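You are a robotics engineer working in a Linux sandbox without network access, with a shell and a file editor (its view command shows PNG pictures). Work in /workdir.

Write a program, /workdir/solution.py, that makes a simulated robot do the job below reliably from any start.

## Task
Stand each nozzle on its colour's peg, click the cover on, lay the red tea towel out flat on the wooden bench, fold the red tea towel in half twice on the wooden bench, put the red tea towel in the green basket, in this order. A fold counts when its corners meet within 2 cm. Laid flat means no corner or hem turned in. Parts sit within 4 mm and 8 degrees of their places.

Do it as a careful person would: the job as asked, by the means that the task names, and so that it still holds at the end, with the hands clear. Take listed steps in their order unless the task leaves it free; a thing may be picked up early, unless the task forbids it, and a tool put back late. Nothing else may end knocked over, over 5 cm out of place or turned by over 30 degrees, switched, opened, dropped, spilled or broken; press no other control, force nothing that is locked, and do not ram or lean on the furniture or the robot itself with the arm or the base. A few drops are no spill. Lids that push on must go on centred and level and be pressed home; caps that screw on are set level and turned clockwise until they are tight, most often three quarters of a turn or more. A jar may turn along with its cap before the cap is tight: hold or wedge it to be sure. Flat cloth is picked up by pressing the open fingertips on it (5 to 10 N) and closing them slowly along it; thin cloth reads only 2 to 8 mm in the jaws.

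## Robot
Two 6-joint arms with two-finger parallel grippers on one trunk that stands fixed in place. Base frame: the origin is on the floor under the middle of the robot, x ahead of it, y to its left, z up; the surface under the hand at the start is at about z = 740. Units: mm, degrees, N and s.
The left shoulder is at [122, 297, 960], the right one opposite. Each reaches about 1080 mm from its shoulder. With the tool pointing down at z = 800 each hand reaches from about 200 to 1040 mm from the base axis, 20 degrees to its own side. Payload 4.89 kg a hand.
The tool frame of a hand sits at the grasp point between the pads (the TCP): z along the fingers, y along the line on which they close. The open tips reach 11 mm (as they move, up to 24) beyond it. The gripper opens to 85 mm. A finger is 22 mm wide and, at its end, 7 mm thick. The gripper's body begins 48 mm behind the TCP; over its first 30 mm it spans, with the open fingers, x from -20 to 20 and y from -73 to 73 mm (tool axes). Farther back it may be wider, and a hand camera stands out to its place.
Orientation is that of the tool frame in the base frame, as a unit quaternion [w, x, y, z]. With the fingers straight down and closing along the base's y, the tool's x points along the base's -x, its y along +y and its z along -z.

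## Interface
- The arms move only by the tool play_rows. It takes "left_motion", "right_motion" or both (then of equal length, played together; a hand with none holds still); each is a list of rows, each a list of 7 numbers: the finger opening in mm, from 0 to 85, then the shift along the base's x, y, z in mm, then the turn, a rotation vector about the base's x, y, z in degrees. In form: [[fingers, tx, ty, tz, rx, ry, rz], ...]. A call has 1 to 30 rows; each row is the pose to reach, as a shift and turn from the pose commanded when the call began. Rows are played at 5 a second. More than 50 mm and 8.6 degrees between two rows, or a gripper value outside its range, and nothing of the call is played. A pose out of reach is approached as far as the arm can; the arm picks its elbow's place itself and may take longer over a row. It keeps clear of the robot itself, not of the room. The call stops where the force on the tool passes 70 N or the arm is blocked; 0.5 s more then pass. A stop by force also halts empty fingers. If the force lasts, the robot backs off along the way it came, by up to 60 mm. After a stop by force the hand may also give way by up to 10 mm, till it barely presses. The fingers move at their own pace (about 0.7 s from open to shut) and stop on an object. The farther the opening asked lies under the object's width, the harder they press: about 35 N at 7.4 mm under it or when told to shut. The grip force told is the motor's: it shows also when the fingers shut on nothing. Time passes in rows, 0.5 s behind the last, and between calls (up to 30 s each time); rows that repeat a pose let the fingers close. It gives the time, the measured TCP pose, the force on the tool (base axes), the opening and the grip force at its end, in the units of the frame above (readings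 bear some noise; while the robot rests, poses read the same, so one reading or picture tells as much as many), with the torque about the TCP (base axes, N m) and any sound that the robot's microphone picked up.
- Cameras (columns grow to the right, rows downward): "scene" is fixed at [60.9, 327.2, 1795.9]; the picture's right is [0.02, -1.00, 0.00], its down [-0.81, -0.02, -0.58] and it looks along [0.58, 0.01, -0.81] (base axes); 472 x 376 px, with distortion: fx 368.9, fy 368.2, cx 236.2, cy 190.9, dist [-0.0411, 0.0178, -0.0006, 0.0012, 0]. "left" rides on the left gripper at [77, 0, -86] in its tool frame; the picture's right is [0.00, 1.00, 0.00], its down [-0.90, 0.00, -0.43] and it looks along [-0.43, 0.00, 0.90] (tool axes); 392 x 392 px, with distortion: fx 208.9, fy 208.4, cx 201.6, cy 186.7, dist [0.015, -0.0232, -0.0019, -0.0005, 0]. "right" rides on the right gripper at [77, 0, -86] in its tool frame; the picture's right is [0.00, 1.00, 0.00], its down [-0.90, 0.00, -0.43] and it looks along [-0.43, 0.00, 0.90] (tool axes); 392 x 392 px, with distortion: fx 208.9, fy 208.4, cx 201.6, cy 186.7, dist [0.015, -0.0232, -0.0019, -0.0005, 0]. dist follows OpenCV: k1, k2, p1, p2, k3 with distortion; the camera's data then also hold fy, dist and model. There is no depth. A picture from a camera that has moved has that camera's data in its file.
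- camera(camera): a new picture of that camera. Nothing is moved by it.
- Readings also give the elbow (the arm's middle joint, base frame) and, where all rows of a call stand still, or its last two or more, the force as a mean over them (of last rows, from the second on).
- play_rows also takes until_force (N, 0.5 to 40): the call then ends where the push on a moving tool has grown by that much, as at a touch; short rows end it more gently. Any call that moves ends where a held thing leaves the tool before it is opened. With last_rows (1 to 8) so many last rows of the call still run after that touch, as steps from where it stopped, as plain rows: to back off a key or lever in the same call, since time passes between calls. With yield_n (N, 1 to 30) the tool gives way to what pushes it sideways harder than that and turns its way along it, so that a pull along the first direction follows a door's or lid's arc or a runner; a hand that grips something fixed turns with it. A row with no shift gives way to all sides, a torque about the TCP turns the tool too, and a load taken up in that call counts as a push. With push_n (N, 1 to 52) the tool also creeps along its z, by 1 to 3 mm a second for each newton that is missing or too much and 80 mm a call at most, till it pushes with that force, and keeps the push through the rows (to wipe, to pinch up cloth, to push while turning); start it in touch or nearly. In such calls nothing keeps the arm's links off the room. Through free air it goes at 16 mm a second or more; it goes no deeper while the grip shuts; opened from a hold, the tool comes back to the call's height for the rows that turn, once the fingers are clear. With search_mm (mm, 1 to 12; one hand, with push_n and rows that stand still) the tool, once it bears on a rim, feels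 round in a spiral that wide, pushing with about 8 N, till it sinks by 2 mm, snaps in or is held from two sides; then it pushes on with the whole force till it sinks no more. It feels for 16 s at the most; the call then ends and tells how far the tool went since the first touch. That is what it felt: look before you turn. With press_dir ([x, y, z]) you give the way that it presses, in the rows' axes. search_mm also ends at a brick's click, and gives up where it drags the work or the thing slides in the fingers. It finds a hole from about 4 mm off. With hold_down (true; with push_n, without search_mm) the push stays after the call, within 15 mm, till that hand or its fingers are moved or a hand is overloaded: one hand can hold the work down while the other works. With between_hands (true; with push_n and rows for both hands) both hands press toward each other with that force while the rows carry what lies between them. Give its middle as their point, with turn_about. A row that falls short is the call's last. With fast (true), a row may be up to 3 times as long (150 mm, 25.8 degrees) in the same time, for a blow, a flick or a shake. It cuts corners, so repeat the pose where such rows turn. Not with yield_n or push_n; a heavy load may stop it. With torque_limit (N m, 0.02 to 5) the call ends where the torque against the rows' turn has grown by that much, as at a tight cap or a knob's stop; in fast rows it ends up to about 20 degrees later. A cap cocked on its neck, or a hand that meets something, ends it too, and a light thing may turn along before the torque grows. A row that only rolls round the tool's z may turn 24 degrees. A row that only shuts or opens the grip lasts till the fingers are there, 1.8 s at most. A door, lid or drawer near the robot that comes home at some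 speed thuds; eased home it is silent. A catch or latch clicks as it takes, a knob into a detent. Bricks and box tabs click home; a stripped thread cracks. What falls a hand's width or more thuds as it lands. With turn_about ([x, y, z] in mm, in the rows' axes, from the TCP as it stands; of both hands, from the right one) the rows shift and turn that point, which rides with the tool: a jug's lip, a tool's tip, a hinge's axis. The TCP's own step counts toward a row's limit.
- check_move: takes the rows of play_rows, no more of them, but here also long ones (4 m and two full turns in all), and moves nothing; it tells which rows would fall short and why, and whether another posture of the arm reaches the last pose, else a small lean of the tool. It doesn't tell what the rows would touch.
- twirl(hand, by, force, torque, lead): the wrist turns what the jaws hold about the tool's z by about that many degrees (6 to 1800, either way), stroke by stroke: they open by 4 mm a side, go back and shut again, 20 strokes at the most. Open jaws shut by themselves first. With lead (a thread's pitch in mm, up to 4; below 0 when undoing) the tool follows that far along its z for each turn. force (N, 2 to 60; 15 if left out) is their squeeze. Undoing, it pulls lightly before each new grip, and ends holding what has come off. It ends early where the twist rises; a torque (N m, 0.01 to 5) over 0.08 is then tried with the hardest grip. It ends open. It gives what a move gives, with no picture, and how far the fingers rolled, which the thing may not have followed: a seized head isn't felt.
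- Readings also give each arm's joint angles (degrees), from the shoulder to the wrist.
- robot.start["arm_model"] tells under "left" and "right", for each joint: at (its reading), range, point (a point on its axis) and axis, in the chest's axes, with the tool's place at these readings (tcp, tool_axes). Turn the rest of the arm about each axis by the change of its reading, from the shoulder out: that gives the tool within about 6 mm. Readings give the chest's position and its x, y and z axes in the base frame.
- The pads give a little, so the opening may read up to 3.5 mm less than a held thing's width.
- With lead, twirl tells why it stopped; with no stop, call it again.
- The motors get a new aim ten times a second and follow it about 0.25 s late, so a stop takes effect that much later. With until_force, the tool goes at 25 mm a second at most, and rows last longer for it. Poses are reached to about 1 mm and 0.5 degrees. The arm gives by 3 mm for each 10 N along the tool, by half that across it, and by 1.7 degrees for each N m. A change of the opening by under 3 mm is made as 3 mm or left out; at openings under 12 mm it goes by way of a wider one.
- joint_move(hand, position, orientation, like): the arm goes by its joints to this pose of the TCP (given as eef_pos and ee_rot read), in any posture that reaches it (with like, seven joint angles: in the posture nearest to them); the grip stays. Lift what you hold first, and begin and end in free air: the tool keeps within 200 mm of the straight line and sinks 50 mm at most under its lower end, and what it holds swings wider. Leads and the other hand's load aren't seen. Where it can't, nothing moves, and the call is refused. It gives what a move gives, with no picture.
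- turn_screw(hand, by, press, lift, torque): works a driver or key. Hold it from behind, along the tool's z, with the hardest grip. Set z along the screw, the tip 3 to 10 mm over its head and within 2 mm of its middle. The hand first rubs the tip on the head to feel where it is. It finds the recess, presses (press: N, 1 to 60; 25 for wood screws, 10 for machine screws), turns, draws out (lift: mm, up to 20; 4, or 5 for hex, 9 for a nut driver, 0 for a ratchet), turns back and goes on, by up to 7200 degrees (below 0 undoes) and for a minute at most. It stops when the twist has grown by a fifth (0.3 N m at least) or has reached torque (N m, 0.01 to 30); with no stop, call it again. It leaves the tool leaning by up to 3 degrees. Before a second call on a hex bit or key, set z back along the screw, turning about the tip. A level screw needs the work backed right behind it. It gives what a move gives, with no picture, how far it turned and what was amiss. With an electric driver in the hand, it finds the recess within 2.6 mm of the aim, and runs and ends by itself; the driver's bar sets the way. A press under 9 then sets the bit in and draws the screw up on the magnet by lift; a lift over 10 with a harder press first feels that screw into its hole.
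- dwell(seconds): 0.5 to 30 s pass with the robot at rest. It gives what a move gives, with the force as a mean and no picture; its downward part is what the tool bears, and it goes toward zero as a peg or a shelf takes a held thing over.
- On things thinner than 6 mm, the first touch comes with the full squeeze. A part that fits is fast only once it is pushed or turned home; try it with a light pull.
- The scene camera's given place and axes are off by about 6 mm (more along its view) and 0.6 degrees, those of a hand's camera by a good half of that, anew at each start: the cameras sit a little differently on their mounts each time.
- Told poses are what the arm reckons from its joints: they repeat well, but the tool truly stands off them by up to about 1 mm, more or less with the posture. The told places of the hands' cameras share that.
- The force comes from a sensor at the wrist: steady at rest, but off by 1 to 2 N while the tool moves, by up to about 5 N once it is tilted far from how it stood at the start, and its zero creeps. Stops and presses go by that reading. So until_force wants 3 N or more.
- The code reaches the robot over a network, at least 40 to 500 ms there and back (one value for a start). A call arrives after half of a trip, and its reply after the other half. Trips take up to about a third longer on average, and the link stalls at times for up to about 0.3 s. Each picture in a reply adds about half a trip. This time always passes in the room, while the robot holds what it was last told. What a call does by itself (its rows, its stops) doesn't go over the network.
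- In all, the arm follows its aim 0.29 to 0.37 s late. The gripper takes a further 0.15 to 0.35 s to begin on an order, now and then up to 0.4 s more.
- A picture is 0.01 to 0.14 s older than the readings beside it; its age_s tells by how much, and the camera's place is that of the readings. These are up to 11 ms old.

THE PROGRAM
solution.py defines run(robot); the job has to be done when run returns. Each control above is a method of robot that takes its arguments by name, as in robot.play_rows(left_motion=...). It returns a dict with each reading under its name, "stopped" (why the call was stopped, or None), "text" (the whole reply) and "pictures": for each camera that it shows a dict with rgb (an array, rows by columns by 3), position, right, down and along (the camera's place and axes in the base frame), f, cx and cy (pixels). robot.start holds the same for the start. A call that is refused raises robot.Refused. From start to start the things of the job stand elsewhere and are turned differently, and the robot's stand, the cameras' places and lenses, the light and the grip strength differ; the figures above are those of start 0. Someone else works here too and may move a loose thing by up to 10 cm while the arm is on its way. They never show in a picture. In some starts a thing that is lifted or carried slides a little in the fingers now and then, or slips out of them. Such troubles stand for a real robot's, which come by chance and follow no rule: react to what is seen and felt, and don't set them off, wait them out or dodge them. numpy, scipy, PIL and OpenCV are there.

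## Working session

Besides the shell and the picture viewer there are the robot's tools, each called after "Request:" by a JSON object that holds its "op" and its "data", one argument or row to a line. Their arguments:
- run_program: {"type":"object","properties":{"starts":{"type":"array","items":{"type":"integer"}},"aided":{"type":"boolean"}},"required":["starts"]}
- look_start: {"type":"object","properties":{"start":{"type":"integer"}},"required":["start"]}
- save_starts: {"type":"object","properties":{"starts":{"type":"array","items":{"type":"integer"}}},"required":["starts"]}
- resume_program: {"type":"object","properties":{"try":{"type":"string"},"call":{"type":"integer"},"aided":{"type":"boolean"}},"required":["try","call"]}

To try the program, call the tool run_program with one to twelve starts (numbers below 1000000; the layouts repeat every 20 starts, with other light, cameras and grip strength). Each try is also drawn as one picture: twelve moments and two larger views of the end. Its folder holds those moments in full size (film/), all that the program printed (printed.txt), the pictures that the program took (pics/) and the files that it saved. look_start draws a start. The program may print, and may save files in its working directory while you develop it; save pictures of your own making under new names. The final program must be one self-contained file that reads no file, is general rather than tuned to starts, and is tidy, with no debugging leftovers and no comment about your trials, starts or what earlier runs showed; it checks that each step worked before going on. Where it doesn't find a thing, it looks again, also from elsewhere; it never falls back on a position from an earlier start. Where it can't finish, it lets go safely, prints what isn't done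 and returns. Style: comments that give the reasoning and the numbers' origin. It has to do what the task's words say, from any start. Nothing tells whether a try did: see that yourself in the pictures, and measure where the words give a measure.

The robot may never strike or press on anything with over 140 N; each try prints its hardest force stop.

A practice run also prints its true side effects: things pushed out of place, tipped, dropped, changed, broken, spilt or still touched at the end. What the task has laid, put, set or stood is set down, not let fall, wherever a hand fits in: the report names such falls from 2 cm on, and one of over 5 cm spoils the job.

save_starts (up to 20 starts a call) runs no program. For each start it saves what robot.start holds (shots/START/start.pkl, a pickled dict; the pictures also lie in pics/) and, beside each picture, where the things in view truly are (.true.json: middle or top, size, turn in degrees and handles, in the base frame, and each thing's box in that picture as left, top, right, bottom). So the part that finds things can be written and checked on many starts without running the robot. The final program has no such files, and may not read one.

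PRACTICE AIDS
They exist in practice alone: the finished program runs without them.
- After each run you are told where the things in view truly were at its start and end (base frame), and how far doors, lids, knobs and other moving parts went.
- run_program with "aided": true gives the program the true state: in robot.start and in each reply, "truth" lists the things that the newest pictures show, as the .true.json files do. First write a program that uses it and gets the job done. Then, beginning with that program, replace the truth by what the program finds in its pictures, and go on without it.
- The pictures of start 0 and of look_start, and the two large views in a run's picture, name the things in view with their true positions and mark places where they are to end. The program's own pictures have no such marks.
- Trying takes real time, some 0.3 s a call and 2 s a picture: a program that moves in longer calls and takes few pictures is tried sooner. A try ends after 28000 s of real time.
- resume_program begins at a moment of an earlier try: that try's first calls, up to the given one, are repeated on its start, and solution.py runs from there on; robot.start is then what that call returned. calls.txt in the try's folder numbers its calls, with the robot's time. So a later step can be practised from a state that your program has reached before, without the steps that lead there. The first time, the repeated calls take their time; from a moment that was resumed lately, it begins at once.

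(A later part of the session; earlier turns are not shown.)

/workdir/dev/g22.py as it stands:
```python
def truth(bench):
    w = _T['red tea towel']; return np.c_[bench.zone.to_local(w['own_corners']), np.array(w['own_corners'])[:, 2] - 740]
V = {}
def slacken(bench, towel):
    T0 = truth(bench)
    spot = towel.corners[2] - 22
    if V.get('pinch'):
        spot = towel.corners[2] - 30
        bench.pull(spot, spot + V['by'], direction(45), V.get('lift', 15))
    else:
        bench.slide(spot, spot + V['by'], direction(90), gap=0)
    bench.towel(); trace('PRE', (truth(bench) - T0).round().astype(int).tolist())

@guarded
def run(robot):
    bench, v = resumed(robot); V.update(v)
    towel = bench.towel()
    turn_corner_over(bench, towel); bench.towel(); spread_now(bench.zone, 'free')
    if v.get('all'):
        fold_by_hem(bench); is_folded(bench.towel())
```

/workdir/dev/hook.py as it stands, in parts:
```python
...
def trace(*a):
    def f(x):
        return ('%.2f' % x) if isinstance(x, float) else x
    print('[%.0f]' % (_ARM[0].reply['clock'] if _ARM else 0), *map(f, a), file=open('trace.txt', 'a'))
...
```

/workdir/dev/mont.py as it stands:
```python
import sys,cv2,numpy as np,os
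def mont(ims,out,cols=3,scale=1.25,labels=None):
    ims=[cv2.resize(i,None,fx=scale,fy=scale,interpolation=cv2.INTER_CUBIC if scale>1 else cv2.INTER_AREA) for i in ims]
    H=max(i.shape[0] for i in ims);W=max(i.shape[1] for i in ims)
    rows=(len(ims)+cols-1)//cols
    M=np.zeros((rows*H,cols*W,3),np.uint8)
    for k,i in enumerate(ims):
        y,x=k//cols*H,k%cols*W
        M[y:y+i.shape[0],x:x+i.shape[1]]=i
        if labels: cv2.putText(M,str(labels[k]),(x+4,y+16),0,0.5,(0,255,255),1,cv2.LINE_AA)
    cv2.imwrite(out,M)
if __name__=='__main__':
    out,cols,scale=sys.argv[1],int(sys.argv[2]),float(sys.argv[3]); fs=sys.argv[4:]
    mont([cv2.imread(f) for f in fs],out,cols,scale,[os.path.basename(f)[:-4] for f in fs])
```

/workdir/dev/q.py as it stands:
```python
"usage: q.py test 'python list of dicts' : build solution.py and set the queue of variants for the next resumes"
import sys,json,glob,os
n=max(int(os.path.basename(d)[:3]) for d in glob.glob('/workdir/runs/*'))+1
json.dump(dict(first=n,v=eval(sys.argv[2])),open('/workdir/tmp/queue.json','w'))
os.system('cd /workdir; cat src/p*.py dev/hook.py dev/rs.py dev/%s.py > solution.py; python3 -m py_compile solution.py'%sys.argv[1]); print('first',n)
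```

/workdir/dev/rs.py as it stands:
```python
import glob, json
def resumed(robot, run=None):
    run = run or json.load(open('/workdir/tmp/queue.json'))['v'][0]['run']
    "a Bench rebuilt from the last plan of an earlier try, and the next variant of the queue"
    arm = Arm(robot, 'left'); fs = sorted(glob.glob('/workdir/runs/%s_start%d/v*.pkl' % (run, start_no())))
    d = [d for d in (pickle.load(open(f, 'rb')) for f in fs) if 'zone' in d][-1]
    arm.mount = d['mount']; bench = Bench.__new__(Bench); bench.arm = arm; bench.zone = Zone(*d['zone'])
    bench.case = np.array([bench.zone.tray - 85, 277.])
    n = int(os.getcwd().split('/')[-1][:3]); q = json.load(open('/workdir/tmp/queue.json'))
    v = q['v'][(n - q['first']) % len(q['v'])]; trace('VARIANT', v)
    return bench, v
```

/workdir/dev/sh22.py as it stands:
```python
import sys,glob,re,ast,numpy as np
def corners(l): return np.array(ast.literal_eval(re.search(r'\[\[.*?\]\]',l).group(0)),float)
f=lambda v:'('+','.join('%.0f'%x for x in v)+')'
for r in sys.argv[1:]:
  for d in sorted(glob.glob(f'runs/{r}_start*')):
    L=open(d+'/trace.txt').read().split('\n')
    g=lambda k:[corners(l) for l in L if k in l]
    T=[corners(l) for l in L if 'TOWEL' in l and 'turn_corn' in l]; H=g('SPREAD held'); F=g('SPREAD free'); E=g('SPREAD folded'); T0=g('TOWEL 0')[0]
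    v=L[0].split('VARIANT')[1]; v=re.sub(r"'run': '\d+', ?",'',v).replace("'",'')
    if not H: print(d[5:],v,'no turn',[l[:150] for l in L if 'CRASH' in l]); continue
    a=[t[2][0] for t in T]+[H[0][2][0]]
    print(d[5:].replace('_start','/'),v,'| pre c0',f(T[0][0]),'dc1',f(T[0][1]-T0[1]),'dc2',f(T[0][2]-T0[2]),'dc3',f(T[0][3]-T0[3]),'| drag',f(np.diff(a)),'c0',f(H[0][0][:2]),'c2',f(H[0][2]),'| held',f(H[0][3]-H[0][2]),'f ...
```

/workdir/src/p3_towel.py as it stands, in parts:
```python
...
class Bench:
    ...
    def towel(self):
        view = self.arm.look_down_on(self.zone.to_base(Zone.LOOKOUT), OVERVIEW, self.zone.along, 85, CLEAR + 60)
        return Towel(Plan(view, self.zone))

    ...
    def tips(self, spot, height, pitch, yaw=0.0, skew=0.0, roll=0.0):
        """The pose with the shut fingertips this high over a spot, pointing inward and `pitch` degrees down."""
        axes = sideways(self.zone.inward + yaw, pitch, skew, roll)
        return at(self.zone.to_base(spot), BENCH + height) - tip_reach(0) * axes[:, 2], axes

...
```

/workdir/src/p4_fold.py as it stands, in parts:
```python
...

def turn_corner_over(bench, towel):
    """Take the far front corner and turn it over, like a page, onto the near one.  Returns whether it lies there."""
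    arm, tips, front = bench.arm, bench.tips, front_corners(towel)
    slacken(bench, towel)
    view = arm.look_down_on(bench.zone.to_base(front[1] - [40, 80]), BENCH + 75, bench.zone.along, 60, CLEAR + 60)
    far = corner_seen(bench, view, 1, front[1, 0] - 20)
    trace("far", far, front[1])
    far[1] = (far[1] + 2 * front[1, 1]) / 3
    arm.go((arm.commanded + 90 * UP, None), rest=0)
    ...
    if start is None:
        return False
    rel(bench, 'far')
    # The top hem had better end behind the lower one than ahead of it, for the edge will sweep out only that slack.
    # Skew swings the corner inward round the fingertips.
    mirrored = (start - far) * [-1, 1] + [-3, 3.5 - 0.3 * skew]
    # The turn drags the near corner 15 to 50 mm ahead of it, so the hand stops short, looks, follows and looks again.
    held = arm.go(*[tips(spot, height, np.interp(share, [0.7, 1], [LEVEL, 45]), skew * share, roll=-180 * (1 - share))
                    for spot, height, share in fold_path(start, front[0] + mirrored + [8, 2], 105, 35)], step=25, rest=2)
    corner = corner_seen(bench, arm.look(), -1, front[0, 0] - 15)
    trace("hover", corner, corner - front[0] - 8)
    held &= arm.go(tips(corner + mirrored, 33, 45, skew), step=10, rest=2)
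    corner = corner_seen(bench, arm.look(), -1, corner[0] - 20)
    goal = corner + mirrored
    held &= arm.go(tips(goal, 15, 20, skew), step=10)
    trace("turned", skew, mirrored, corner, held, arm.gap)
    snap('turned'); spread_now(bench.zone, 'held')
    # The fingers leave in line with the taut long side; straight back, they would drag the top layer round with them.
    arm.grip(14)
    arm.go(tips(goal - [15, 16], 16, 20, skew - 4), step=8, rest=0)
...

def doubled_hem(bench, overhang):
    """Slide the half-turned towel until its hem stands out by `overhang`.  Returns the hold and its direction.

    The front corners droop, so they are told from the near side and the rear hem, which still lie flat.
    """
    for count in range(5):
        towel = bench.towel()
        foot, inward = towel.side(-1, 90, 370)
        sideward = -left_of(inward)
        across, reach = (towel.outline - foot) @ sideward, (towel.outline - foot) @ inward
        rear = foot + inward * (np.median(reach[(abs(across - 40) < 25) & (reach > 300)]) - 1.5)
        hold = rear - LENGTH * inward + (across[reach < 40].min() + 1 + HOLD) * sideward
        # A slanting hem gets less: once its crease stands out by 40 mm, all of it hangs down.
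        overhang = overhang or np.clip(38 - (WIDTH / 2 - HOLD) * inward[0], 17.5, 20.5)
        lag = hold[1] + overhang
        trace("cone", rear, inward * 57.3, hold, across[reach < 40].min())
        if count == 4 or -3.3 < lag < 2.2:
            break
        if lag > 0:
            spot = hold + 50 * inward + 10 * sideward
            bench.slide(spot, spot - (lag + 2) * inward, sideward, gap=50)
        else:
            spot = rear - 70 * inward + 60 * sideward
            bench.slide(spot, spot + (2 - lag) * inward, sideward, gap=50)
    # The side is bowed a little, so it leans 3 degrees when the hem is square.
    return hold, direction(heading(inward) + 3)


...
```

View /tmp/m.jpg

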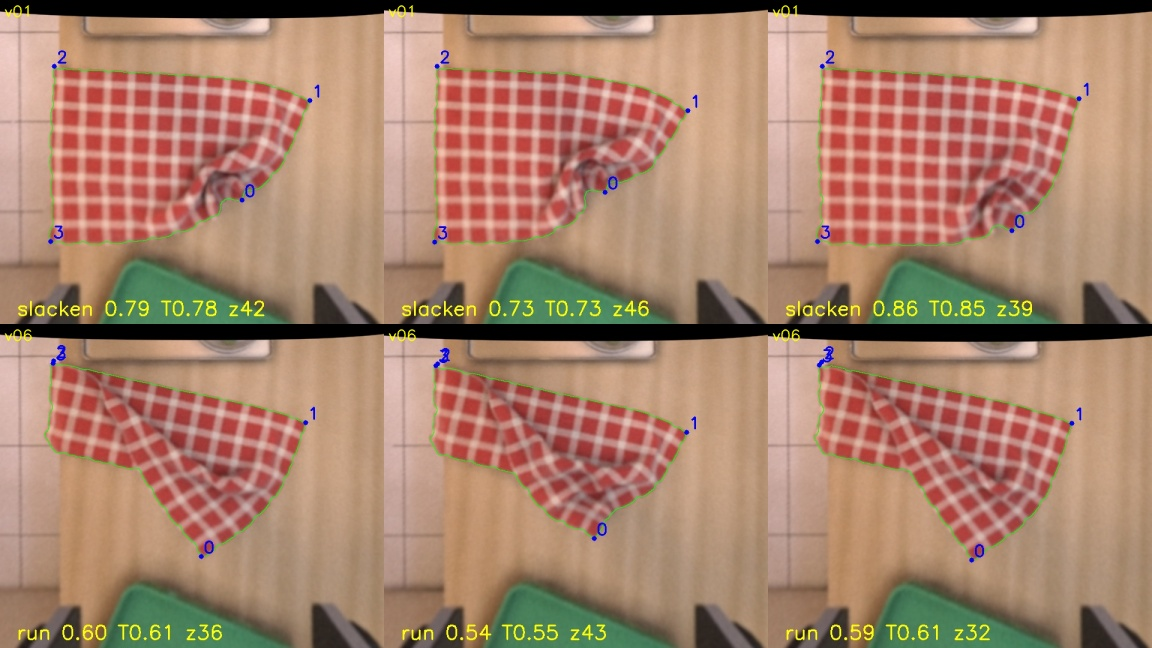

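```bash
cd /workdir && python3 - <<'EOF'
import re
s=open('src/p4_fold.py').read()
f=s[s.index('def turn_corner_over'):s.index('def doubled_hem')]
f=f.replace("front[0] + mirrored + [8, 2], 105, 35)], step=25","front[0] + mirrored + [V.get('short', 8), 2], V.get('top', 105), V.get('end', 35))], step=V.get('step', 25)")
f=f.replace("tips(corner + mirrored, 33, 45, skew)","tips(corner + mirrored, V.get('end', 35) - 2, 45, skew)")
t=open('dev/g22.py').read()
t=t.replace("@guarded",f+"@guarded")
t=t.replace("bench.towel(); trace('PRE'","V.get('look') and bench.towel(); trace('PRE'")
open('dev/g23.py','w').write(t)
EOF
python3 dev/q.py g23 "[dict(run='127',by=[-95,-85],top=140),dict(run='127',by=[-95,-85],top=75),dict(run='127',by=[-95,-85],top=125,end=55),dict(run='127',by=[-95,-85],step=8)]"
```

```text
first 137
```

Request:
{"op": "resume_program", "data": {
  "try": "127_start111",
  "call": 256,
  "aided": true
}}

```text
start 111: the program ran to its end; ended at 605 s after 26 calls; force stops 0; side effects: towel basket was pushed out of place; picture: runs/137_start111/film.png
truly, at the start (base frame, mm): red piping nozzle middle [583.0, 233.0, 766.0], turned -135.0 degrees; orange piping nozzle middle [474.0, 257.0, 766.0], turned -135.0 degrees; yellow piping nozzle middle [651.0, 165.0, 766.0], turned -135.0 degrees; green piping nozzle middle [516.0, 300.0, 766.0], turned -135.0 degrees; blue piping nozzle middle [608.0, 123.0, 766.0], turned -135.0 degrees; purple piping nozzle middle [541.0, 190.0, 766.0], turned -135.0 degrees; case cover middle [610.0, 370.0, 784.0], turned -135.0 degrees; red tea towel middle [846.0, 495.0, 759.0], its own corners [[944.0, 497.0, 741.0], [928.0, 422.0, 741.0], [731.0, 543.0, 741.0], [847.0, 643.0, 741.0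]], 26% lying open; wooden bench top [996.0, 362.0, 740.0], turned -135.0 degrees; towel basket top [1039.0, 665.0, 744.0], turned -111.0 degrees; nozzle tray middle [617.0, 267.0, 746.0], turned -135.0 degrees; nozzle case middle [721.0, 260.0, 765.0], turned -135.0 degrees; nozzle leaflet middle [969.0, -50.0, 873.0], turned -135.0 degrees
truly, at the end (base frame, mm): red piping nozzle middle [699.0, 229.0, 782.0], turned 107.0 degrees; orange piping nozzle middle [737.0, 220.0, 782.0], turned -137.0 degrees; yellow piping nozzle middle [764.0, 247.0, 782.0], turned -92.0 degrees; green piping nozzle middle [753.0, 284.0, 782.0], turned 150.0 degrees; blue piping nozzle middle [716.0, 294.0, 782.0], turned -102.0 degrees; purple piping nozzle middle [688.0, 266.0, 782.0], turned 58.0 degrees; case cover middle [725.0, 257.0, 793.0], turned -101.0 degrees; red tea towel middle [813.0, 503.0, 747.0], its own corners [[1011.0, 505.0, 744.0], [953.0, 300.0, 741.0], [603.0, 549.0, 735.0], [606.0, 551.0, 766.0]], 58% lying open; wooden bench top [996.0, 362.0, 740.0], turned -135.0 degrees; towel basket top [1094.0, 719.0, 744.0], turned -111.0 degrees; nozzle case middle [725.0, 257.0, 765.0], turned -135.0 degrees
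```

Request:
{"op": "resume_program", "data": {
  "try": "127_start111",
  "call": 256,
  "aided": true
}}

```text
start 111: the program ran to its end; ended at 605 s after 26 calls; force stops 0; side effects: towel basket was pushed out of place; picture: runs/138_start111/film.png
truly, at the start (base frame, mm): red piping nozzle middle [583.0, 233.0, 766.0], turned -135.0 degrees; orange piping nozzle middle [474.0, 257.0, 766.0], turned -135.0 degrees; yellow piping nozzle middle [651.0, 165.0, 766.0], turned -135.0 degrees; green piping nozzle middle [516.0, 300.0, 766.0], turned -135.0 degrees; blue piping nozzle middle [608.0, 123.0, 766.0], turned -135.0 degrees; purple piping nozzle middle [541.0, 190.0, 766.0], turned -135.0 degrees; case cover middle [610.0, 370.0, 784.0], turned -135.0 degrees; red tea towel middle [846.0, 495.0, 759.0], its own corners [[944.0, 497.0, 741.0], [928.0, 422.0, 741.0], [731.0, 543.0, 741.0], [847.0, 643.0, 741.0]], 26% lying open; wooden bench top [996.0, 362.0, 740.0], turned -135.0 degrees; towel basket top [1039.0, 665.0, 744.0], turned -111.0 degrees; nozzle tray middle [617.0, 267.0, 746.0], turned -135.0 degrees; nozzle case middle [721.0, 260.0, 765.0], turned -135.0 degrees; nozzle leaflet middle [969.0, -50.0, 873.0], turned -135.0 degrees
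truly, at the end (base frame, mm): red piping nozzle middle [699.0, 229.0, 782.0], turned 107.0 degrees; orange piping nozzle middle [737.0, 220.0, 782.0], turned -137.0 degrees; yellow piping nozzle middle [764.0, 247.0, 782.0], turned -92.0 degrees; green piping nozzle middle [753.0, 284.0, 782.0], turned 150.0 degrees; blue piping nozzle middle [716.0, 294.0, 782.0], turned -102.0 degrees; purple piping nozzle middle [688.0, 266.0, 782.0], turned 58.0 degrees; case cover middle [725.0, 257.0, 793.0], turned -101.0 degrees; red tea towel middle [792.0, 485.0, 744.0], its own corners [[982.0, 574.0, 741.0], [944.0, 292.0, 741.0], [568.0, 509.0, 740.0], [572.0, 512.0, 754.0]], 61% lying open; wooden bench top [996.0, 362.0, 740.0], turned -135.0 degrees; towel basket top [1094.0, 719.0, 744.0], turned -111.0 degrees; nozzle case middle [725.0, 257.0, 765.0], turned -135.0 degrees
```

Request:
{"op": "resume_program", "data": {
  "try": "127_start111",
  "call": 256,
  "aided": true
}}

```text
start 111: the program ran to its end; ended at 607 s after 26 calls; force stops 0; side effects: towel basket was pushed out of place; picture: runs/139_start111/film.png
truly, at the start (base frame, mm): red piping nozzle middle [583.0, 233.0, 766.0], turned -135.0 degrees; orange piping nozzle middle [474.0, 257.0, 766.0], turned -135.0 degrees; yellow piping nozzle middle [651.0, 165.0, 766.0], turned -135.0 degrees; green piping nozzle middle [516.0, 300.0, 766.0], turned -135.0 degrees; blue piping nozzle middle [608.0, 123.0, 766.0], turned -135.0 degrees; purple piping nozzle middle [541.0, 190.0, 766.0], turned -135.0 degrees; case cover middle [610.0, 370.0, 784.0], turned -135.0 degrees; red tea towel middle [846.0, 495.0, 759.0], its own corners [[944.0, 497.0, 741.0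], [928.0, 422.0, 741.0], [731.0, 543.0, 741.0], [847.0, 643.0, 741.0]], 26% lying open; wooden bench top [996.0, 362.0, 740.0], turned -135.0 degrees; towel basket top [1039.0, 665.0, 744.0], turned -111.0 degrees; nozzle tray middle [617.0, 267.0, 746.0], turned -135.0 degrees; nozzle case middle [721.0, 260.0, 765.0], turned -135.0 degrees; nozzle leaflet middle [969.0, -50.0, 873.0], turned -135.0 degrees
truly, at the end (base frame, mm): red piping nozzle middle [699.0, 229.0, 782.0], turned 107.0 degrees; orange piping nozzle middle [737.0, 220.0, 782.0], turned -137.0 degrees; yellow piping nozzle middle [764.0, 247.0, 782.0], turned -92.0 degrees; green piping nozzle middle [753.0, 284.0, 782.0], turned 150.0 degrees; blue piping nozzle middle [716.0, 294.0, 782.0], turned -102.0 degrees; purple piping nozzle middle [688.0, 266.0, 782.0], turned 58.0 degrees; case cover middle [725.0, 257.0, 793.0], turned -101.0 degrees; red tea towel middle [802.0, 493.0, 744.0], its own corners [[999.0, 573.0, 741.0], [943.0, 292.0, 741.0], [583.0, 525.0, 732.0], [584.0, 529.0, 753.0]], 62% lying open; wooden bench top [996.0, 362.0, 740.0], turned -135.0 degrees; towel basket top [1094.0, 719.0, 744.0], turned -111.0 degrees; nozzle case middle [725.0, 257.0, 765.0], turned -135.0 degrees
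```

Request:
{"op": "resume_program", "data": {
  "try": "127_start111",
  "call": 256,
  "aided": true
}}

```text
start 111: the program ran to its end; ended at 605 s after 27 calls; force stops 0; side effects: towel basket was pushed out of place; picture: runs/140_start111/film.png
truly, at the start (base frame, mm): red piping nozzle middle [583.0, 233.0, 766.0], turned -135.0 degrees; orange piping nozzle middle [474.0, 257.0, 766.0], turned -135.0 degrees; yellow piping nozzle middle [651.0, 165.0, 766.0], turned -135.0 degrees; green piping nozzle middle [516.0, 300.0, 766.0], turned -135.0 degrees; blue piping nozzle middle [608.0, 123.0, 766.0], turned -135.0 degrees; purple piping nozzle middle [541.0, 190.0, 766.0], turned -135.0 degrees; case cover middle [610.0, 370.0, 784.0], turned -135.0 degrees; red tea towel middle [846.0, 495.0, 759.0], its own corners [[944.0, 497.0, 741.0], [928.0, 422.0, 741.0], [731.0, 543.0, 741.0], [847.0, 643.0, 741.0]], 26% lying open; wooden bench top [996.0, 362.0, 740.0], turned -135.0 degrees; towel basket top [1039.0, 665.0, 744.0], turned -111.0 degrees; nozzle tray middle [617.0, 267.0, 746.0], turned -135.0 degrees; nozzle case middle [721.0, 260.0, 765.0], turned -135.0 degrees; nozzle leaflet middle [969.0, -50.0, 873.0], turned -135.0 degrees
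truly, at the end (base frame, mm): red piping nozzle middle [699.0, 229.0, 782.0], turned 107.0 degrees; orange piping nozzle middle [737.0, 220.0, 782.0], turned -137.0 degrees; yellow piping nozzle middle [764.0, 247.0, 782.0], turned -92.0 degrees; green piping nozzle middle [753.0, 284.0, 782.0], turned 150.0 degrees; blue piping nozzle middle [716.0, 294.0, 782.0], turned -102.0 degrees; purple piping nozzle middle [688.0, 266.0, 782.0], turned 58.0 degrees; case cover middle [725.0, 257.0, 793.0], turned -101.0 degrees; red tea towel middle [796.0, 489.0, 744.0], its own corners [[988.0, 575.0, 741.0], [944.0, 293.0, 741.0], [576.0, 517.0, 733.0], [577.0, 521.0, 753.0]], 62% lying open; wooden bench top [996.0, 362.0, 740.0], turned -135.0 degrees; towel basket top [1094.0, 719.0, 744.0], turned -111.0 degrees; nozzle case middle [725.0, 257.0, 765.0], turned -135.0 degrees
```

```bash
cd /workdir; python3 dev/sh22.py 137 138 139 140
```

```text
137/111  {by: [-95, -85], top: 140} | pre c0 (93,354) dc1 (14,-4) dc2 (0,-2) dc3 (0,0) | drag (-6,-1,0) c0 (110,307) c2 (-146,-14,-3) | held (-8,-2,24) free (4,1,31) []
138/111  {by: [-95, -85], top: 75} | pre c0 (97,345) dc1 (14,-4) dc2 (0,0) dc3 (0,0) | drag (-40,-13,-6) c0 (139,237) c2 (-198,-10,0) | held (1,-1,20) free (5,1,14) []
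139/111  {by: [-95, -85], top: 125, end: 55} | pre c0 (88,357) dc1 (12,-4) dc2 (0,-1) dc3 (0,0) | drag (-15,-16,-7) c0 (150,250) c2 (-177,-10,-8) | held (-1,-3,28) free (4,-2,21) []
140/111  {by: [-95, -85], step: 8} | pre c0 (93,342) dc1 (14,-4) dc2 (0,0) dc3 (0,0) | drag (-27,-12,-10) c0 (144,241) c2 (-188,-9,-6) | held (1,-4,26) free (4,-2,20) []
```

```bash
cd /workdir; ls runs/137_start111; cut -c1-150 runs/137_start111/trace.txt; python3 dev/mont.py /tmp/m.jpg 4 0.5 runs/137_start111/v0[2345].jpg runs/139_start111/v0[2345].jpg
```

```text
calls.txt
film
film.png
pics
printed.txt
solution.py
trace.txt
v00.jpg
v00.pkl
v01.jpg
v01.pkl
v02.jpg
v02.pkl
v03.jpg
v03.pkl
v04.jpg
v04.pkl
v05.jpg
v05.pkl
[544] VARIANT {'run': '127', 'by': [-95, -85], 'top': 140}
[546] TOWEL 0 run [[175, 414], [-110, 424], [-139, -8], [153, -17]] [1, 1, 6, -4] 0.99 10 seen 0.991 442 294 [[-137, -9], [150, -18], [174, 415], [-11
[555] slide [152.  392.6] [ 57.  307.6] 0.00 38 None [ 2.1 -0.5  6.8] [ 0.6 -0.  -5.6]
[556] PRE [[0, 0, 0], [0, 0, 0], [0, 0, 0], [0, 0, 0]]
[560] TOWEL 1 turn_corn [[93, 354], [-96, 420], [-139, -10], [153, -17]] [1, 1, 6, -2] 0.87 37 seen 0.037 88 72 [[150, -18], [153, 50], [69, 27], [69,
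[560] far [151. -18.] [156.9 -17. ]
[579] hem 142.00 2.00 [-2.   0.3  3. ]
[579] REL far [[-49, 357, 1], [-239, 423, 1], [-281, -7, 6], [12, -16, 4]]
[586] TOWEL 2 turn_corn [[113, 322], [-81, 412], [-145, -13], [-137, -1]] [4, 1, -3, 47] 0.60 47 seen 0.026 70 61 [[-145, -15], [-86, -19], [-95, 46],
[586] hover [-142.  -17.] [-14.7 -14.8]
[588] TOWEL 3 turn_corn [[110, 308], [-77, 410], [-146, -14], [-151, -11]] [4, 1, -4, 45] 0.57 45 seen 0.018 71 56 [[-148, -16], [-93, -22], [-108, 47
[591] turned 8 [ 6.  16.4] [-144.5  -18. ] True 2.00
[591] SPREAD held 432 433 [[110, 307, 4], [-76, 410, 1], [-146, -14, -3], [-154, -16, 21]] 0.57 36
[604] TOWEL 5 run [[110, 306], [-76, 410], [-146, -14], [-142, -13]] [4, 1, -5, 26] 0.58 34 seen 0.581 428 247 [[-144, -21], [-9, -42], [142, 296], [-
[604] SPREAD free 430 430 [[110, 306, 4], [-76, 410, 1], [-146, -14, -5], [-142, -13, 26]] 0.58 34
```

View /tmp/m.jpg

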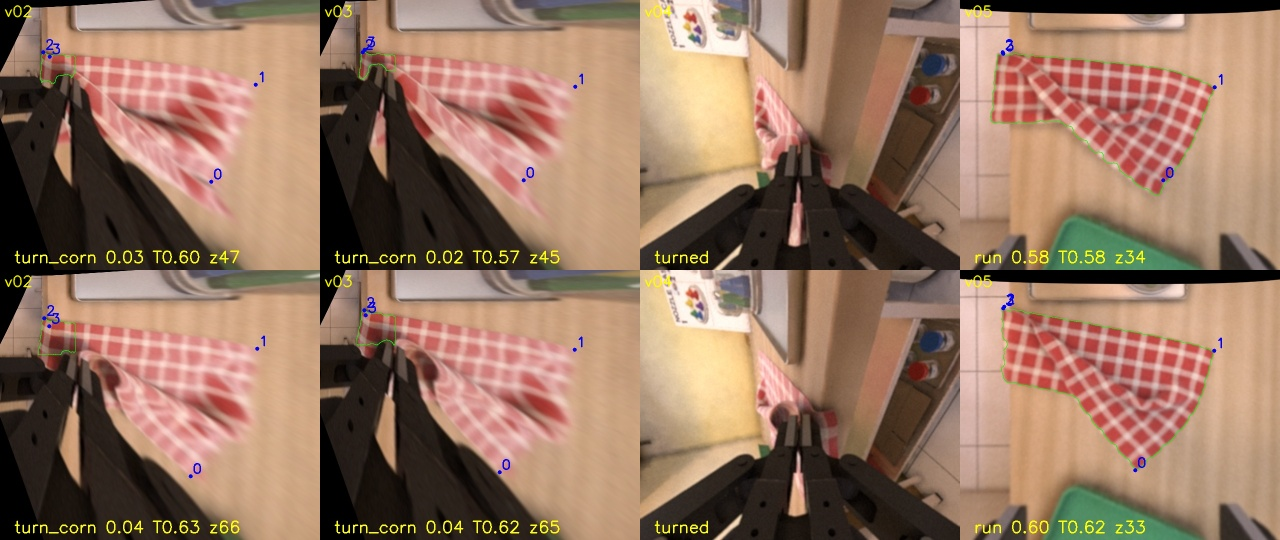

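```bash
cd /workdir && python3 dev/q.py g23 "[dict(run='127',by=[-90,-95],top=140,all=1),dict(run='127',by=[-95,-85],top=160),dict(run='127',by=[-75,-105],top=145)]"
```

```text
first 141
```

Request:
{"op": "resume_program", "data": {
  "try": "127_start111",
  "call": 256,
  "aided": true
}}

```text
start 111: the program ran to its end; ended at 663 s after 53 calls; force stops 0; side effects: towel basket was pushed out of place; picture: runs/141_start111/film.png
truly, at the start (base frame, mm): red piping nozzle middle [583.0, 233.0, 766.0], turned -135.0 degrees; orange piping nozzle middle [474.0, 257.0, 766.0], turned -135.0 degrees; yellow piping nozzle middle [651.0, 165.0, 766.0], turned -135.0 degrees; green piping nozzle middle [516.0, 300.0, 766.0], turned -135.0 degrees; blue piping nozzle middle [608.0, 123.0, 766.0], turned -135.0 degrees; purple piping nozzle middle [541.0, 190.0, 766.0], turned -135.0 degrees; case cover middle [610.0, 370.0, 784.0], turned -135.0 degrees; red tea towel middle [846.0, 495.0, 759.0], its own corners [[944.0, 497.0, 741.0], [928.0, 422.0, 741.0], [731.0, 543.0, 741.0], [847.0, 643.0, 741.0]], 26% lying open; wooden bench top [996.0, 362.0, 740.0], turned -135.0 degrees; towel basket top [1039.0, 665.0, 744.0], turned -111.0 degrees; nozzle tray middle [617.0, 267.0, 746.0], turned -135.0 degrees; nozzle case middle [721.0, 260.0, 765.0], turned -135.0 degrees; nozzle leaflet middle [969.0, -50.0, 873.0], turned -135.0 degrees
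truly, at the end (base frame, mm): red piping nozzle middle [699.0, 229.0, 782.0], turned 107.0 degrees; orange piping nozzle middle [737.0, 220.0, 782.0], turned -137.0 degrees; yellow piping nozzle middle [764.0, 247.0, 782.0], turned -92.0 degrees; green piping nozzle middle [753.0, 284.0, 782.0], turned 150.0 degrees; blue piping nozzle middle [716.0, 294.0, 782.0], turned -102.0 degrees; purple piping nozzle middle [688.0, 266.0, 782.0], turned 58.0 degrees; case cover middle [725.0, 257.0, 793.0], turned -101.0 degrees; red tea towel middle [747.0, 529.0, 745.0], its own corners [[626.0, 546.0, 741.0], [625.0, 544.0, 742.0], [620.0, 544.0, 747.0], [624.0, 542.0, 755.0]], 26% lying open; wooden bench top [996.0, 362.0, 740.0], turned -135.0 degrees; towel basket top [1094.0, 719.0, 744.0], turned -111.0 degrees; nozzle case middle [725.0, 257.0, 765.0], turned -135.0 degrees
```

Request:
{"op": "resume_program", "data": {
  "try": "127_start111",
  "call": 256,
  "aided": true
}}

```text
start 111: the program ran to its end; ended at 600 s after 26 calls; force stops 0; side effects: towel basket was pushed out of place; picture: runs/142_start111/film.png
truly, at the start (base frame, mm): red piping nozzle middle [583.0, 233.0, 766.0], turned -135.0 degrees; orange piping nozzle middle [474.0, 257.0, 766.0], turned -135.0 degrees; yellow piping nozzle middle [651.0, 165.0, 766.0], turned -135.0 degrees; green piping nozzle middle [516.0, 300.0, 766.0], turned -135.0 degrees; blue piping nozzle middle [608.0, 123.0, 766.0], turned -135.0 degrees; purple piping nozzle middle [541.0, 190.0, 766.0], turned -135.0 degrees; case cover middle [610.0, 370.0, 784.0], turned -135.0 degrees; red tea towel middle [846.0, 495.0, 759.0], its own corners [[944.0, 497.0, 741.0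], [928.0, 422.0, 741.0], [731.0, 543.0, 741.0], [847.0, 643.0, 741.0]], 26% lying open; wooden bench top [996.0, 362.0, 740.0], turned -135.0 degrees; towel basket top [1039.0, 665.0, 744.0], turned -111.0 degrees; nozzle tray middle [617.0, 267.0, 746.0], turned -135.0 degrees; nozzle case middle [721.0, 260.0, 765.0], turned -135.0 degrees; nozzle leaflet middle [969.0, -50.0, 873.0], turned -135.0 degrees
truly, at the end (base frame, mm): red piping nozzle middle [699.0, 229.0, 782.0], turned 107.0 degrees; orange piping nozzle middle [737.0, 220.0, 782.0], turned -137.0 degrees; yellow piping nozzle middle [764.0, 247.0, 782.0], turned -92.0 degrees; green piping nozzle middle [753.0, 284.0, 782.0], turned 150.0 degrees; blue piping nozzle middle [716.0, 294.0, 782.0], turned -102.0 degrees; purple piping nozzle middle [688.0, 266.0, 782.0], turned 58.0 degrees; case cover middle [725.0, 257.0, 793.0], turned -101.0 degrees; red tea towel middle [791.0, 511.0, 745.0], its own corners [[987.0, 603.0, 742.0], [936.0, 318.0, 741.0], [584.0, 532.0, 714.0], [588.0, 527.0, 745.0]], 60% lying open; wooden bench top [996.0, 362.0, 740.0], turned -135.0 degrees; towel basket top [1094.0, 719.0, 744.0], turned -111.0 degrees; nozzle case middle [725.0, 257.0, 765.0], turned -135.0 degrees
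```

Request:
{"op": "resume_program", "data": {
  "try": "127_start111",
  "call": 256,
  "aided": true
}}

```text
start 111: the program ran to its end; ended at 604 s after 26 calls; force stops 0; side effects: towel basket was pushed out of place; picture: runs/143_start111/film.png
truly, at the start (base frame, mm): red piping nozzle middle [583.0, 233.0, 766.0], turned -135.0 degrees; orange piping nozzle middle [474.0, 257.0, 766.0], turned -135.0 degrees; yellow piping nozzle middle [651.0, 165.0, 766.0], turned -135.0 degrees; green piping nozzle middle [516.0, 300.0, 766.0], turned -135.0 degrees; blue piping nozzle middle [608.0, 123.0, 766.0], turned -135.0 degrees; purple piping nozzle middle [541.0, 190.0, 766.0], turned -135.0 degrees; case cover middle [610.0, 370.0, 784.0], turned -135.0 degrees; red tea towel middle [846.0, 495.0, 759.0], its own corners [[944.0, 497.0, 741.0], [928.0, 422.0, 741.0], [731.0, 543.0, 741.0], [847.0, 643.0, 741.0]], 26% lying open; wooden bench top [996.0, 362.0, 740.0], turned -135.0 degrees; towel basket top [1039.0, 665.0, 744.0], turned -111.0 degrees; nozzle tray middle [617.0, 267.0, 746.0], turned -135.0 degrees; nozzle case middle [721.0, 260.0, 765.0], turned -135.0 degrees; nozzle leaflet middle [969.0, -50.0, 873.0], turned -135.0 degrees
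truly, at the end (base frame, mm): red piping nozzle middle [699.0, 229.0, 782.0], turned 107.0 degrees; orange piping nozzle middle [737.0, 220.0, 782.0], turned -137.0 degrees; yellow piping nozzle middle [764.0, 247.0, 782.0], turned -92.0 degrees; green piping nozzle middle [753.0, 284.0, 782.0], turned 150.0 degrees; blue piping nozzle middle [716.0, 294.0, 782.0], turned -102.0 degrees; purple piping nozzle middle [688.0, 266.0, 782.0], turned 58.0 degrees; case cover middle [725.0, 257.0, 793.0], turned -101.0 degrees; red tea towel middle [812.0, 499.0, 747.0], its own corners [[1019.0, 507.0, 746.0], [950.0, 296.0, 741.0], [603.0, 546.0, 732.0], [601.0, 543.0, 760.0]], 57% lying open; wooden bench top [996.0, 362.0, 740.0], turned -135.0 degrees; towel basket top [1094.0, 719.0, 744.0], turned -111.0 degrees; nozzle case middle [725.0, 257.0, 765.0], turned -135.0 degrees
```

```bash
cd /workdir; ls runs | tail -4; python3 dev/sh22.py 141 142 143; grep -e REL -e cone -e hem -e snapped -e pack runs/141_start111/trace.txt | cut -c1-120; cat dev/t7.py
```

```text
140_start111
141_start111
142_start111
143_start111
141/111  {by: [-90, -95], top: 140, all: 1} | pre c0 (96,339) dc1 (16,-4) dc2 (0,-1) dc3 (0,1) | drag (-10,-11,-8) c0 (146,258) c2 (-168,-11,-8) | held (0,-3,27) free (3,-2,20) [' 6 15 [']
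142/111  {by: [-95, -85], top: 160} | pre c0 (97,341) dc1 (17,-4) dc2 (0,-1) dc3 (0,0) | drag (-3,-18,-11) c0 (163,219) c2 (-171,-15,-26) | held (-2,-3,46) free (-1,7,31) []
143/111  {by: [-75, -105], top: 145} | pre c0 (117,321) dc1 (21,-6) dc2 (0,-3) dc3 (0,0) | drag (-7,-2,-1) c0 (117,311) c2 (-149,-13,-7) | held (-7,-2,27) free (-3,1,28) []
[574] hem 143.00 1.70 [-1.7  0.4  3.1]
[574] REL far [[-47, 343, 0], [-238, 423, 0], [-283, -6, 5], [12, -13, 3]]
[602] cone [-99.9 407. ] [ 8.8 56.6] [-117.6  -26.4] -1.22
[612] cone [-98.4 412.1] [ 9.  56.6] [-117.8  -21.2] -1.19
[624] hem -115.53 2.50 [-0.6 -1.4  2.1]
[624] snapped 0.00
[624] REL held [[261, 262, -6], [24, 420, -7], [-52, -5, -2], [-49, -1, 7]]
[624] hem skew 6.02 6.02 18.02
[632] REL hang [[-36, 3, -429], [-46, -2, -425], [-52, 5, 8], [-45, 17, 4]]
[644] REL drawn [[-80, -417, -11], [-82, -415, -8], [-52, 7, 7], [-49, 14, -1]]
[653] REL down [[-44, -4, -16], [-47, -3, -13], [-51, -3, 3], [-49, 4, 10]]
[663] pack 223.15 151.88
@guarded
def run(robot):
    arm = Arm(robot, "left")
    park(Arm(robot, "right"))
    case = find_case(arm); calibrate(arm, case); case = find_case(arm, case.centre)
    bench = Bench(arm, case)
    bench.make_room()
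    fold_twice(bench, lay_flat(bench))
    put_in_basket(bench)
    leave(arm, bench); return_basket(bench)
```

```bash
cd /workdir && grep -n "WIDTH, LENGTH\b.*=" src/p2_see.py | head -2; sed -n '/^class Towel/,/^class Basket/p' src/p2_see.py; cat > dev/flat.py <<'EOF'
import sys,glob,re,ast,numpy as np
rows=[]
for d in sorted(glob.glob('runs/*/trace.txt')):
    if int(d[5:8])<80: continue
    L=open(d).read().split('\n'); last=None
    for l in L:
        if 'TOWEL' in l: last=l
        m=re.search(r'flat\? ([\d.]+) ([\d.]+) ([-\d.]+)',l)
        if m and last and ']] [' in last:
            sh,w,mi=map(float,m.groups())
            mm=re.search(r'TOWEL (\d+) \S+ (\[\[.*?\]\]) (\[.*?\]) ([\d.]+) (\d+)',last)
            if not mm: continue
            c=np.array(ast.literal_eval(mm.group(2)),float); z=ast.literal_eval(mm.group(3))
            if sh>96.5 and w<17 and mi>6: rows.append((mi,d[5:-10],mm.group(1),sh,w,np.linalg.norm(c-np.roll(c,-1,0),axis=1).round().astype(int).tolist(),z,mm.group(4),mm.group(5)))
for r in sorted(rows): print(*r)
EOF
python3 dev/flat.py | awk 'NR%1==0' | head -90
```

```text
6:WIDTH, LENGTH = 292.0, 431.0
class Towel:
    """The towel's outline in the zone's axes."""

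    def __init__(self, plan, least=0.08):
        self.plan, self.zone = plan, plan.zone
        self.share = plan.cloth.sum() / (WIDTH * LENGTH)
        if self.share < least:
            raise Failed("the towel was not found")
        self.depth = cv2.distanceTransform(plan.cloth.astype(np.uint8), cv2.DIST_L2, 5)
        self.outline = self.zone.points(plan.cloth & (self.depth < 1.5))
        self.centre, self.lengthwise, self.length, self.width = box_round(self.outline)
        self.crosswise = -left_of(self.lengthwise)
        self.corners = np.array([self.corner(signs) for signs in CORNERS])

    def inside(self, local):
        """How far points lie inside the outline."""
        return self.zone.pick(self.depth, local, order=0)

    def side(self, sign, start, stop):
        """A line through the near (-1) or far (1) side of the outline between two distances from the edge.

        Returns the point at which it meets the edge, and its direction, leading inward.
        """
        rows = [row for row in np.arange(int(start), stop, 3) if (self.outline[:, 1] == row).any()]
        if len(rows) < 8:
            raise Failed("the towel does not lie as expected")
        slope, offset = np.polyfit(rows, [sign * (sign * self.outline[self.outline[:, 1] == row, 0]).max() for row in rows], 1)
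        return np.array([offset, 0.0]), unit([slope, 1])

    def corner(self, signs):
        """The outermost point toward a corner of the box, without the mask's rounding and the picture's blur."""
        ways = signs[:, None] * np.array([self.crosswise, self.lengthwise])
        reach = self.outline @ ways.T
        near = distance(reach, reach[np.argmax(reach.sum(axis=1))]) < 12
        return (reach[near].max(axis=0) - [0.5, 2]) @ ways


def front_edge(plans, around, case, robot):
    """A point on the bench's edge near `around` and the heading into the bench, both in the base frame.

    Of the lines that part the case from the robot, it is the strongest one that two plans show in the same place.
    Joints and shadows on the floor lie lower, so they shift from one plan to the other.
    """
    zone = plans[0].zone
    near = plans[0].plain & plans[1].plain & (distance(zone.grid, around) < 330)
    near[1::2] = near[:, 1::2] = False
    first, second = [np.stack(np.gradient(cv2.GaussianBlur(plan.light, (0, 0), 2), axis=(0, 1)), axis=-1)[near] @ zone.axes
                     for plan in plans]
    cells, offsets, best = zone.grid[near] - around, np.arange(-330.0, 331, 2), (0.0, 0.0, 0.0)
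    for inward in range(360):
        way = direction(inward)
        parts = ((robot - around) @ way < offsets - 80) & (offsets < (case - around) @ way - 80)
        if parts.any():
            # The edge changes the log of the light by 0.02 to 0.05 a millimetre, the grain by a tenth of that.
            shared = np.minimum((first @ way * (second @ way)).sum(axis=1) / 0.03 ** 2, 1)
            rows = np.round((cells @ way + 330) / 2).astype(int)
            score = parts * np.bincount(rows, shared, 331) / (np.bincount(rows, minlength=331) + 40)
            best = max(best, (score.max(), offsets[np.argmax(score)], inward))
    score, offset, inward = best
    trace("edge", score, offset, inward)
    if score < 0.15:
        raise Failed("the bench's edge was not found")
    return refine_edge(plans[0], around + offset * direction(inward), inward)


def refine_edge(plan, point, inward):
    """Fit a rough edge to the steepest change of colour, station by station."""
    stations, steps = np.arange(-200.0, 201, 5), np.arange(-14.0, 14.1, 0.5)
    for _ in range(2):
        across, along = direction(inward), direction(inward + 90)
        places = plan.zone.to_local(point + steps[None, :, None] * across + stations[:, None, None] * along)
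        change = np.linalg.norm([ndimage.gaussian_filter(plan.zone.pick(channel, places), (1, 3), order=(0, 1))
                                 for channel in np.moveaxis(plan.light, -1, 0)], axis=0)
        free = plan.zone.pick(plan.plain.astype(float), places).min(axis=1) > 0.5
        good = free & (change.max(axis=1) > 0.005)
        if good.sum() < 20:
            raise Failed("the bench's edge was not found")
        found = steps[change.argmax(axis=1)][good]
        shift, slope = least_squares(lambda line: line[0] + line[1] * stations[good] - found, [0, 0], loss="cauchy").x
        point, inward = point + shift * across, inward - np.degrees(np.arctan(slope))
    return point, inward


def tray_side(plan, case):
    """How far along the edge the tray reaches.  The wood's grain runs that way, so only the rim draws a line."""
    places = np.stack(np.meshgrid(np.arange(case[0], case[0] + 190), case[1] + np.arange(-200.0, 40, 2)), axis=-1)
    slope = np.abs(ndimage.gaussian_filter1d(plan.zone.pick(plan.light[..., 1], places), 1.5, axis=1, order=1))
    free = plan.zone.pick((plan.seen & ~grown(plan.cloth | ~plan.seen, 12)).astype(float), places) > 0.5
    lines = np.flatnonzero(((slope > 0.025) & free).sum(axis=0) > 0.6 * len(places))
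    return case[0] + max(lines[-1] if len(lines) else 0, CASE_RADIUS + 10)


class Basket:
6.11 107_start75 7 99.54 7.66 [287, 429, 291, 435] [3, 1, 1, 1] 0.98 8
6.16 099_start57 12 99.18 9.28 [291, 433, 294, 428] [1, 1, 7, 1] 0.99 8
6.17 107_start65 67 99.26 8.98 [288, 430, 295, 434] [2, 1, 10, 1] 0.98 10
6.22 106_start83 7 99.62 8.25 [286, 430, 294, 432] [1, 1, 6, 1] 0.99 8
6.25 104_start75 7 98.98 8.2 [286, 430, 288, 434] [2, 1, 8, 1] 0.97 10
6.26 116_start94 7 99.0 8.92 [285, 430, 290, 433] [1, 1, 1, 1] 0.98 11
6.28 099_start64 7 99.33 9.26 [286, 429, 292, 435] [1, 1, 2, 1] 0.97 9
6.29 092_start42 7 99.37 9.69 [286, 430, 294, 433] [1, 1, 4, 1] 0.97 8
6.29 107_start65 8 99.31 9.12 [287, 430, 295, 435] [1, 1, 1, 1] 0.98 7
6.31 103_start64 5 98.1 7.87 [286, 431, 291, 425] [1, 1, 1, 1] 0.97 11
6.32 104_start74 7 99.47 9.64 [285, 430, 294, 434] [1, 1, 6, 1] 0.99 6
6.32 106_start88 20 98.89 7.45 [284, 431, 291, 432] [2, 1, 5, 1] 0.98 9
6.38 092_start36 7 98.58 8.16 [286, 430, 291, 432] [1, 1, 1, 1] 0.99 12
6.38 107_start87 7 99.37 9.59 [287, 428, 292, 434] [1, 1, 8, 1] 0.98 8
6.39 115_start78 7 99.35 9.05 [287, 429, 291, 433] [1, 1, 7, 1] 0.97 9
6.4 103_start56 7 98.56 8.0 [285, 431, 289, 433] [1, 1, 7, 1] 0.98 13
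6.42 103_start60 7 99.23 8.74 [286, 430, 290, 434] [1, 1, 8, 1] 0.99 9
6.43 099_start62 7 99.17 8.09 [286, 428, 292, 433] [1, 1, 10, 1] 0.98 10
6.43 106_start84 14 99.71 6.68 [289, 431, 297, 435] [1, 1, 5, 1] 0.99 6
6.45 092_start33 7 98.71 9.18 [288, 427, 291, 433] [1, 1, 11, 1] 0.98 11
6.45 106_start87 35 99.9 7.99 [284, 432, 295, 432] [1, 1, 5, 1] 0.98 9
6.48 106_start87 64 100.03 6.94 [284, 432, 295, 435] [1, 1, 6, 1] 0.98 8
6.48 115_start68 7 98.98 8.54 [287, 430, 294, 434] [1, 1, 1, 1] 0.98 7
6.48 116_start92 7 99.31 9.37 [286, 430, 294, 435] [1, 1, 2, 1] 0.98 6
6.57 098_start46 7 99.6 7.65 [285, 431, 294, 433] [1, 1, 3, 1] 0.98 11
6.64 103_start59 8 99.08 9.04 [287, 427, 289, 430] [1, 1, 8, 1] 0.99 8
6.67 106_start78 11 99.26 7.15 [291, 435, 295, 425] [1, 1, 7, 1] 0.98 8
6.68 098_start52 7 99.5 4.56 [286, 434, 287, 426] [3, 1, 10, 1] 0.98 10
6.72 107_start79 65 99.04 8.05 [284, 434, 295, 430] [1, 1, 5, 1] 0.99 7
6.76 104_start72 5 98.02 9.43 [287, 431, 291, 424] [1, 1, 1, 1] 0.97 9
6.8 106_start82 11 99.59 6.6 [289, 432, 289, 435] [2, 1, 1, 1] 1.00 9
6.83 107_start60 57 99.34 8.93 [285, 436, 296, 424] [1, 1, 4, 1] 0.99 7
6.84 107_start60 31 99.48 7.54 [285, 436, 294, 431] [1, 1, 6, 1] 0.98 10
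6.85 099_start66 6 99.65 6.75 [286, 435, 288, 434] [1, 1, 1, 1] 1.00 10
6.85 106_start81 6 99.6 6.28 [288, 433, 286, 433] [2, 1, 8, 1] 0.99 9
6.85 106_start87 21 99.67 8.18 [286, 431, 287, 433] [1, 1, 4, 1] 0.98 7
6.88 106_start86 7 100.16 8.15 [288, 428, 285, 436] [2, 1, 3, 1] 0.99 12
6.94 104_start71 7 99.83 5.47 [285, 431, 288, 428] [2, 1, 1, 1] 0.99 8
6.95 091_start23 7 98.68 7.12 [286, 432, 288, 434] [1, 1, 1, 1] 0.98 11
6.95 116_start90 8 99.21 11.16 [288, 425, 289, 433] [1, 1, 7, 1] 0.97 8
6.97 098_start51 6 100.12 5.81 [289, 430, 286, 433] [1, 1, 3, 1] 1.00 9
6.97 106_start80 6 99.56 5.15 [284, 434, 288, 433] [1, 1, 1, 1] 1.00 9
6.97 115_start87 19 99.05 4.94 [285, 431, 286, 432] [1, 1, 4, 1] 0.98 11
6.98 098_start53 7 99.82 4.47 [288, 435, 286, 433] [2, 1, 1, 1] 0.97 9
6.98 103_start58 8 99.67 10.42 [288, 424, 287, 435] [1, 1, 10, 1] 0.99 10
6.98 107_start60 7 100.48 6.96 [289, 433, 284, 436] [2, 1, 9, 1] 0.99 11
6.99 098_start43 8 99.25 11.27 [286, 424, 287, 432] [1, 1, 9, 1] 0.98 9
6.99 115_start75 8 99.63 9.83 [287, 427, 292, 434] [1, 1, 7, 1] 0.99 7
7.0 092_start35 7 100.08 6.04 [285, 429, 288, 437] [2, 1, 2, 1] 0.97 8
7.03 106_start85 8 99.33 10.02 [287, 427, 289, 430] [1, 1, 7, 1] 0.99 7
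7.06 107_start72 6 97.58 10.18 [286, 431, 289, 423] [1, 1, 2, 1] 0.96 14
7.08 107_start79 19 98.08 6.42 [287, 435, 288, 424] [1, 1, 3, 1] 0.97 9
7.16 104_start73 5 98.07 8.01 [286, 430, 288, 426] [1, 1, 8, 1] 0.97 9
7.18 092_start38 7 99.28 9.52 [288, 427, 294, 433] [1, 1, 6, 1] 0.98 8
7.22 107_start72 8 99.47 10.03 [285, 430, 294, 435] [1, 1, 2, 1] 0.97 8
7.24 099_start61 7 99.13 9.63 [286, 427, 294, 434] [2, 1, 8, 1] 0.98 9
7.24 115_start77 8 98.99 9.23 [286, 429, 291, 434] [2, 1, 2, 1] 0.98 8
7.25 098_start43 7 98.65 9.4 [285, 428, 289, 432] [1, 1, 9, 1] 0.98 10
7.25 107_start83 7 99.55 9.34 [286, 429, 295, 433] [1, 1, 1, 1] 0.99 8
7.26 115_start85 7 99.04 8.53 [285, 430, 293, 431] [1, 1, 1, 1] 0.98 10
7.28 103_start58 7 98.95 10.18 [285, 428, 291, 433] [1, 1, 10, 1] 0.98 10
7.3 092_start39 7 99.28 8.81 [286, 429, 293, 433] [1, 1, 3, 1] 0.98 8
7.31 106_start79 7 98.59 10.73 [287, 429, 294, 434] [1, 1, 5, 1] 0.98 8
7.35 092_start40 17 99.41 7.11 [284, 436, 290, 430] [1, 1, 6, 1] 0.99 9
7.35 115_start79 8 98.34 8.34 [286, 431, 288, 432] [1, 1, 1, 1] 0.98 11
7.37 099_start63 7 99.04 10.0 [286, 429, 294, 434] [1, 1, 1, 1] 0.99 9
7.37 106_start87 49 99.46 8.15 [284, 433, 294, 431] [1, 1, 5, 1] 0.98 9
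7.37 115_start82 31 98.65 10.16 [286, 428, 295, 433] [2, 1, 8, 1] 0.98 9
7.38 099_start58 7 99.26 10.12 [285, 429, 293, 433] [1, 1, 7, 1] 0.98 9
7.4 106_start88 32 98.03 9.04 [289, 434, 292, 420] [3, 1, 7, 1] 0.97 11
7.4 116_start90 7 98.79 8.88 [285, 429, 291, 431] [1, 1, 7, 1] 0.98 9
7.41 092_start40 19 100.05 6.16 [283, 435, 291, 437] [1, 1, 7, 1] 0.99 8
7.41 104_start74 5 97.73 10.12 [287, 431, 290, 423] [1, 1, 7, 1] 0.97 14
7.43 090_start34 7 99.21 8.95 [286, 431, 292, 434] [1, 1, 1, 1] 0.98 10
7.44 107_start82 26 99.4 6.74 [286, 434, 295, 436] [1, 1, 9, 1] 0.99 9
7.45 106_start87 20 99.31 7.39 [283, 433, 292, 432] [1, 1, 4, 1] 0.97 9
7.45 115_start75 7 99.29 9.45 [284, 430, 293, 433] [1, 1, 8, 1] 0.98 9
7.45 116_start95 7 99.41 9.88 [286, 429, 295, 434] [1, 1, 1, 1] 0.99 8
7.46 115_start87 89 100.1 9.33 [284, 432, 296, 434] [1, 1, 8, 1] 0.99 8
7.49 099_start64 5 97.61 8.32 [285, 433, 290, 424] [1, 1, 2, 1] 0.97 11
7.51 091_start23 16 99.2 8.39 [284, 432, 294, 432] [1, 1, 1, 1] 0.98 9
7.58 107_start63 20 97.9 5.71 [285, 434, 290, 429] [1, 1, 2, 1] 0.97 7
7.59 115_start87 41 99.41 9.39 [285, 433, 296, 433] [1, 1, 9, 1] 0.97 9
7.59 116_start93 6 97.7 8.99 [287, 432, 290, 426] [2, 1, 2, 1] 0.97 10
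7.73 098_start46 6 99.0 9.97 [285, 431, 292, 423] [1, 1, 3, 1] 0.97 9
7.77 130_start111 0 99.08 6.67 [285, 433, 292, 432] [1, 1, 6, -4] 0.99 10
7.79 106_start82 10 99.11 6.0 [288, 431, 288, 436] [3, 1, 1, 1] 1.00 9
7.79 107_start82 24 98.92 7.9 [285, 436, 293, 434] [1, 1, 8, 1] 0.99 9
7.81 107_start87 23 99.53 7.65 [289, 434, 288, 426] [1, 1, 5, 1] 0.99 9
7.83 106_start82 9 99.45 6.95 [290, 434, 285, 436] [3, 1, 1, 1] 1.00 9
```

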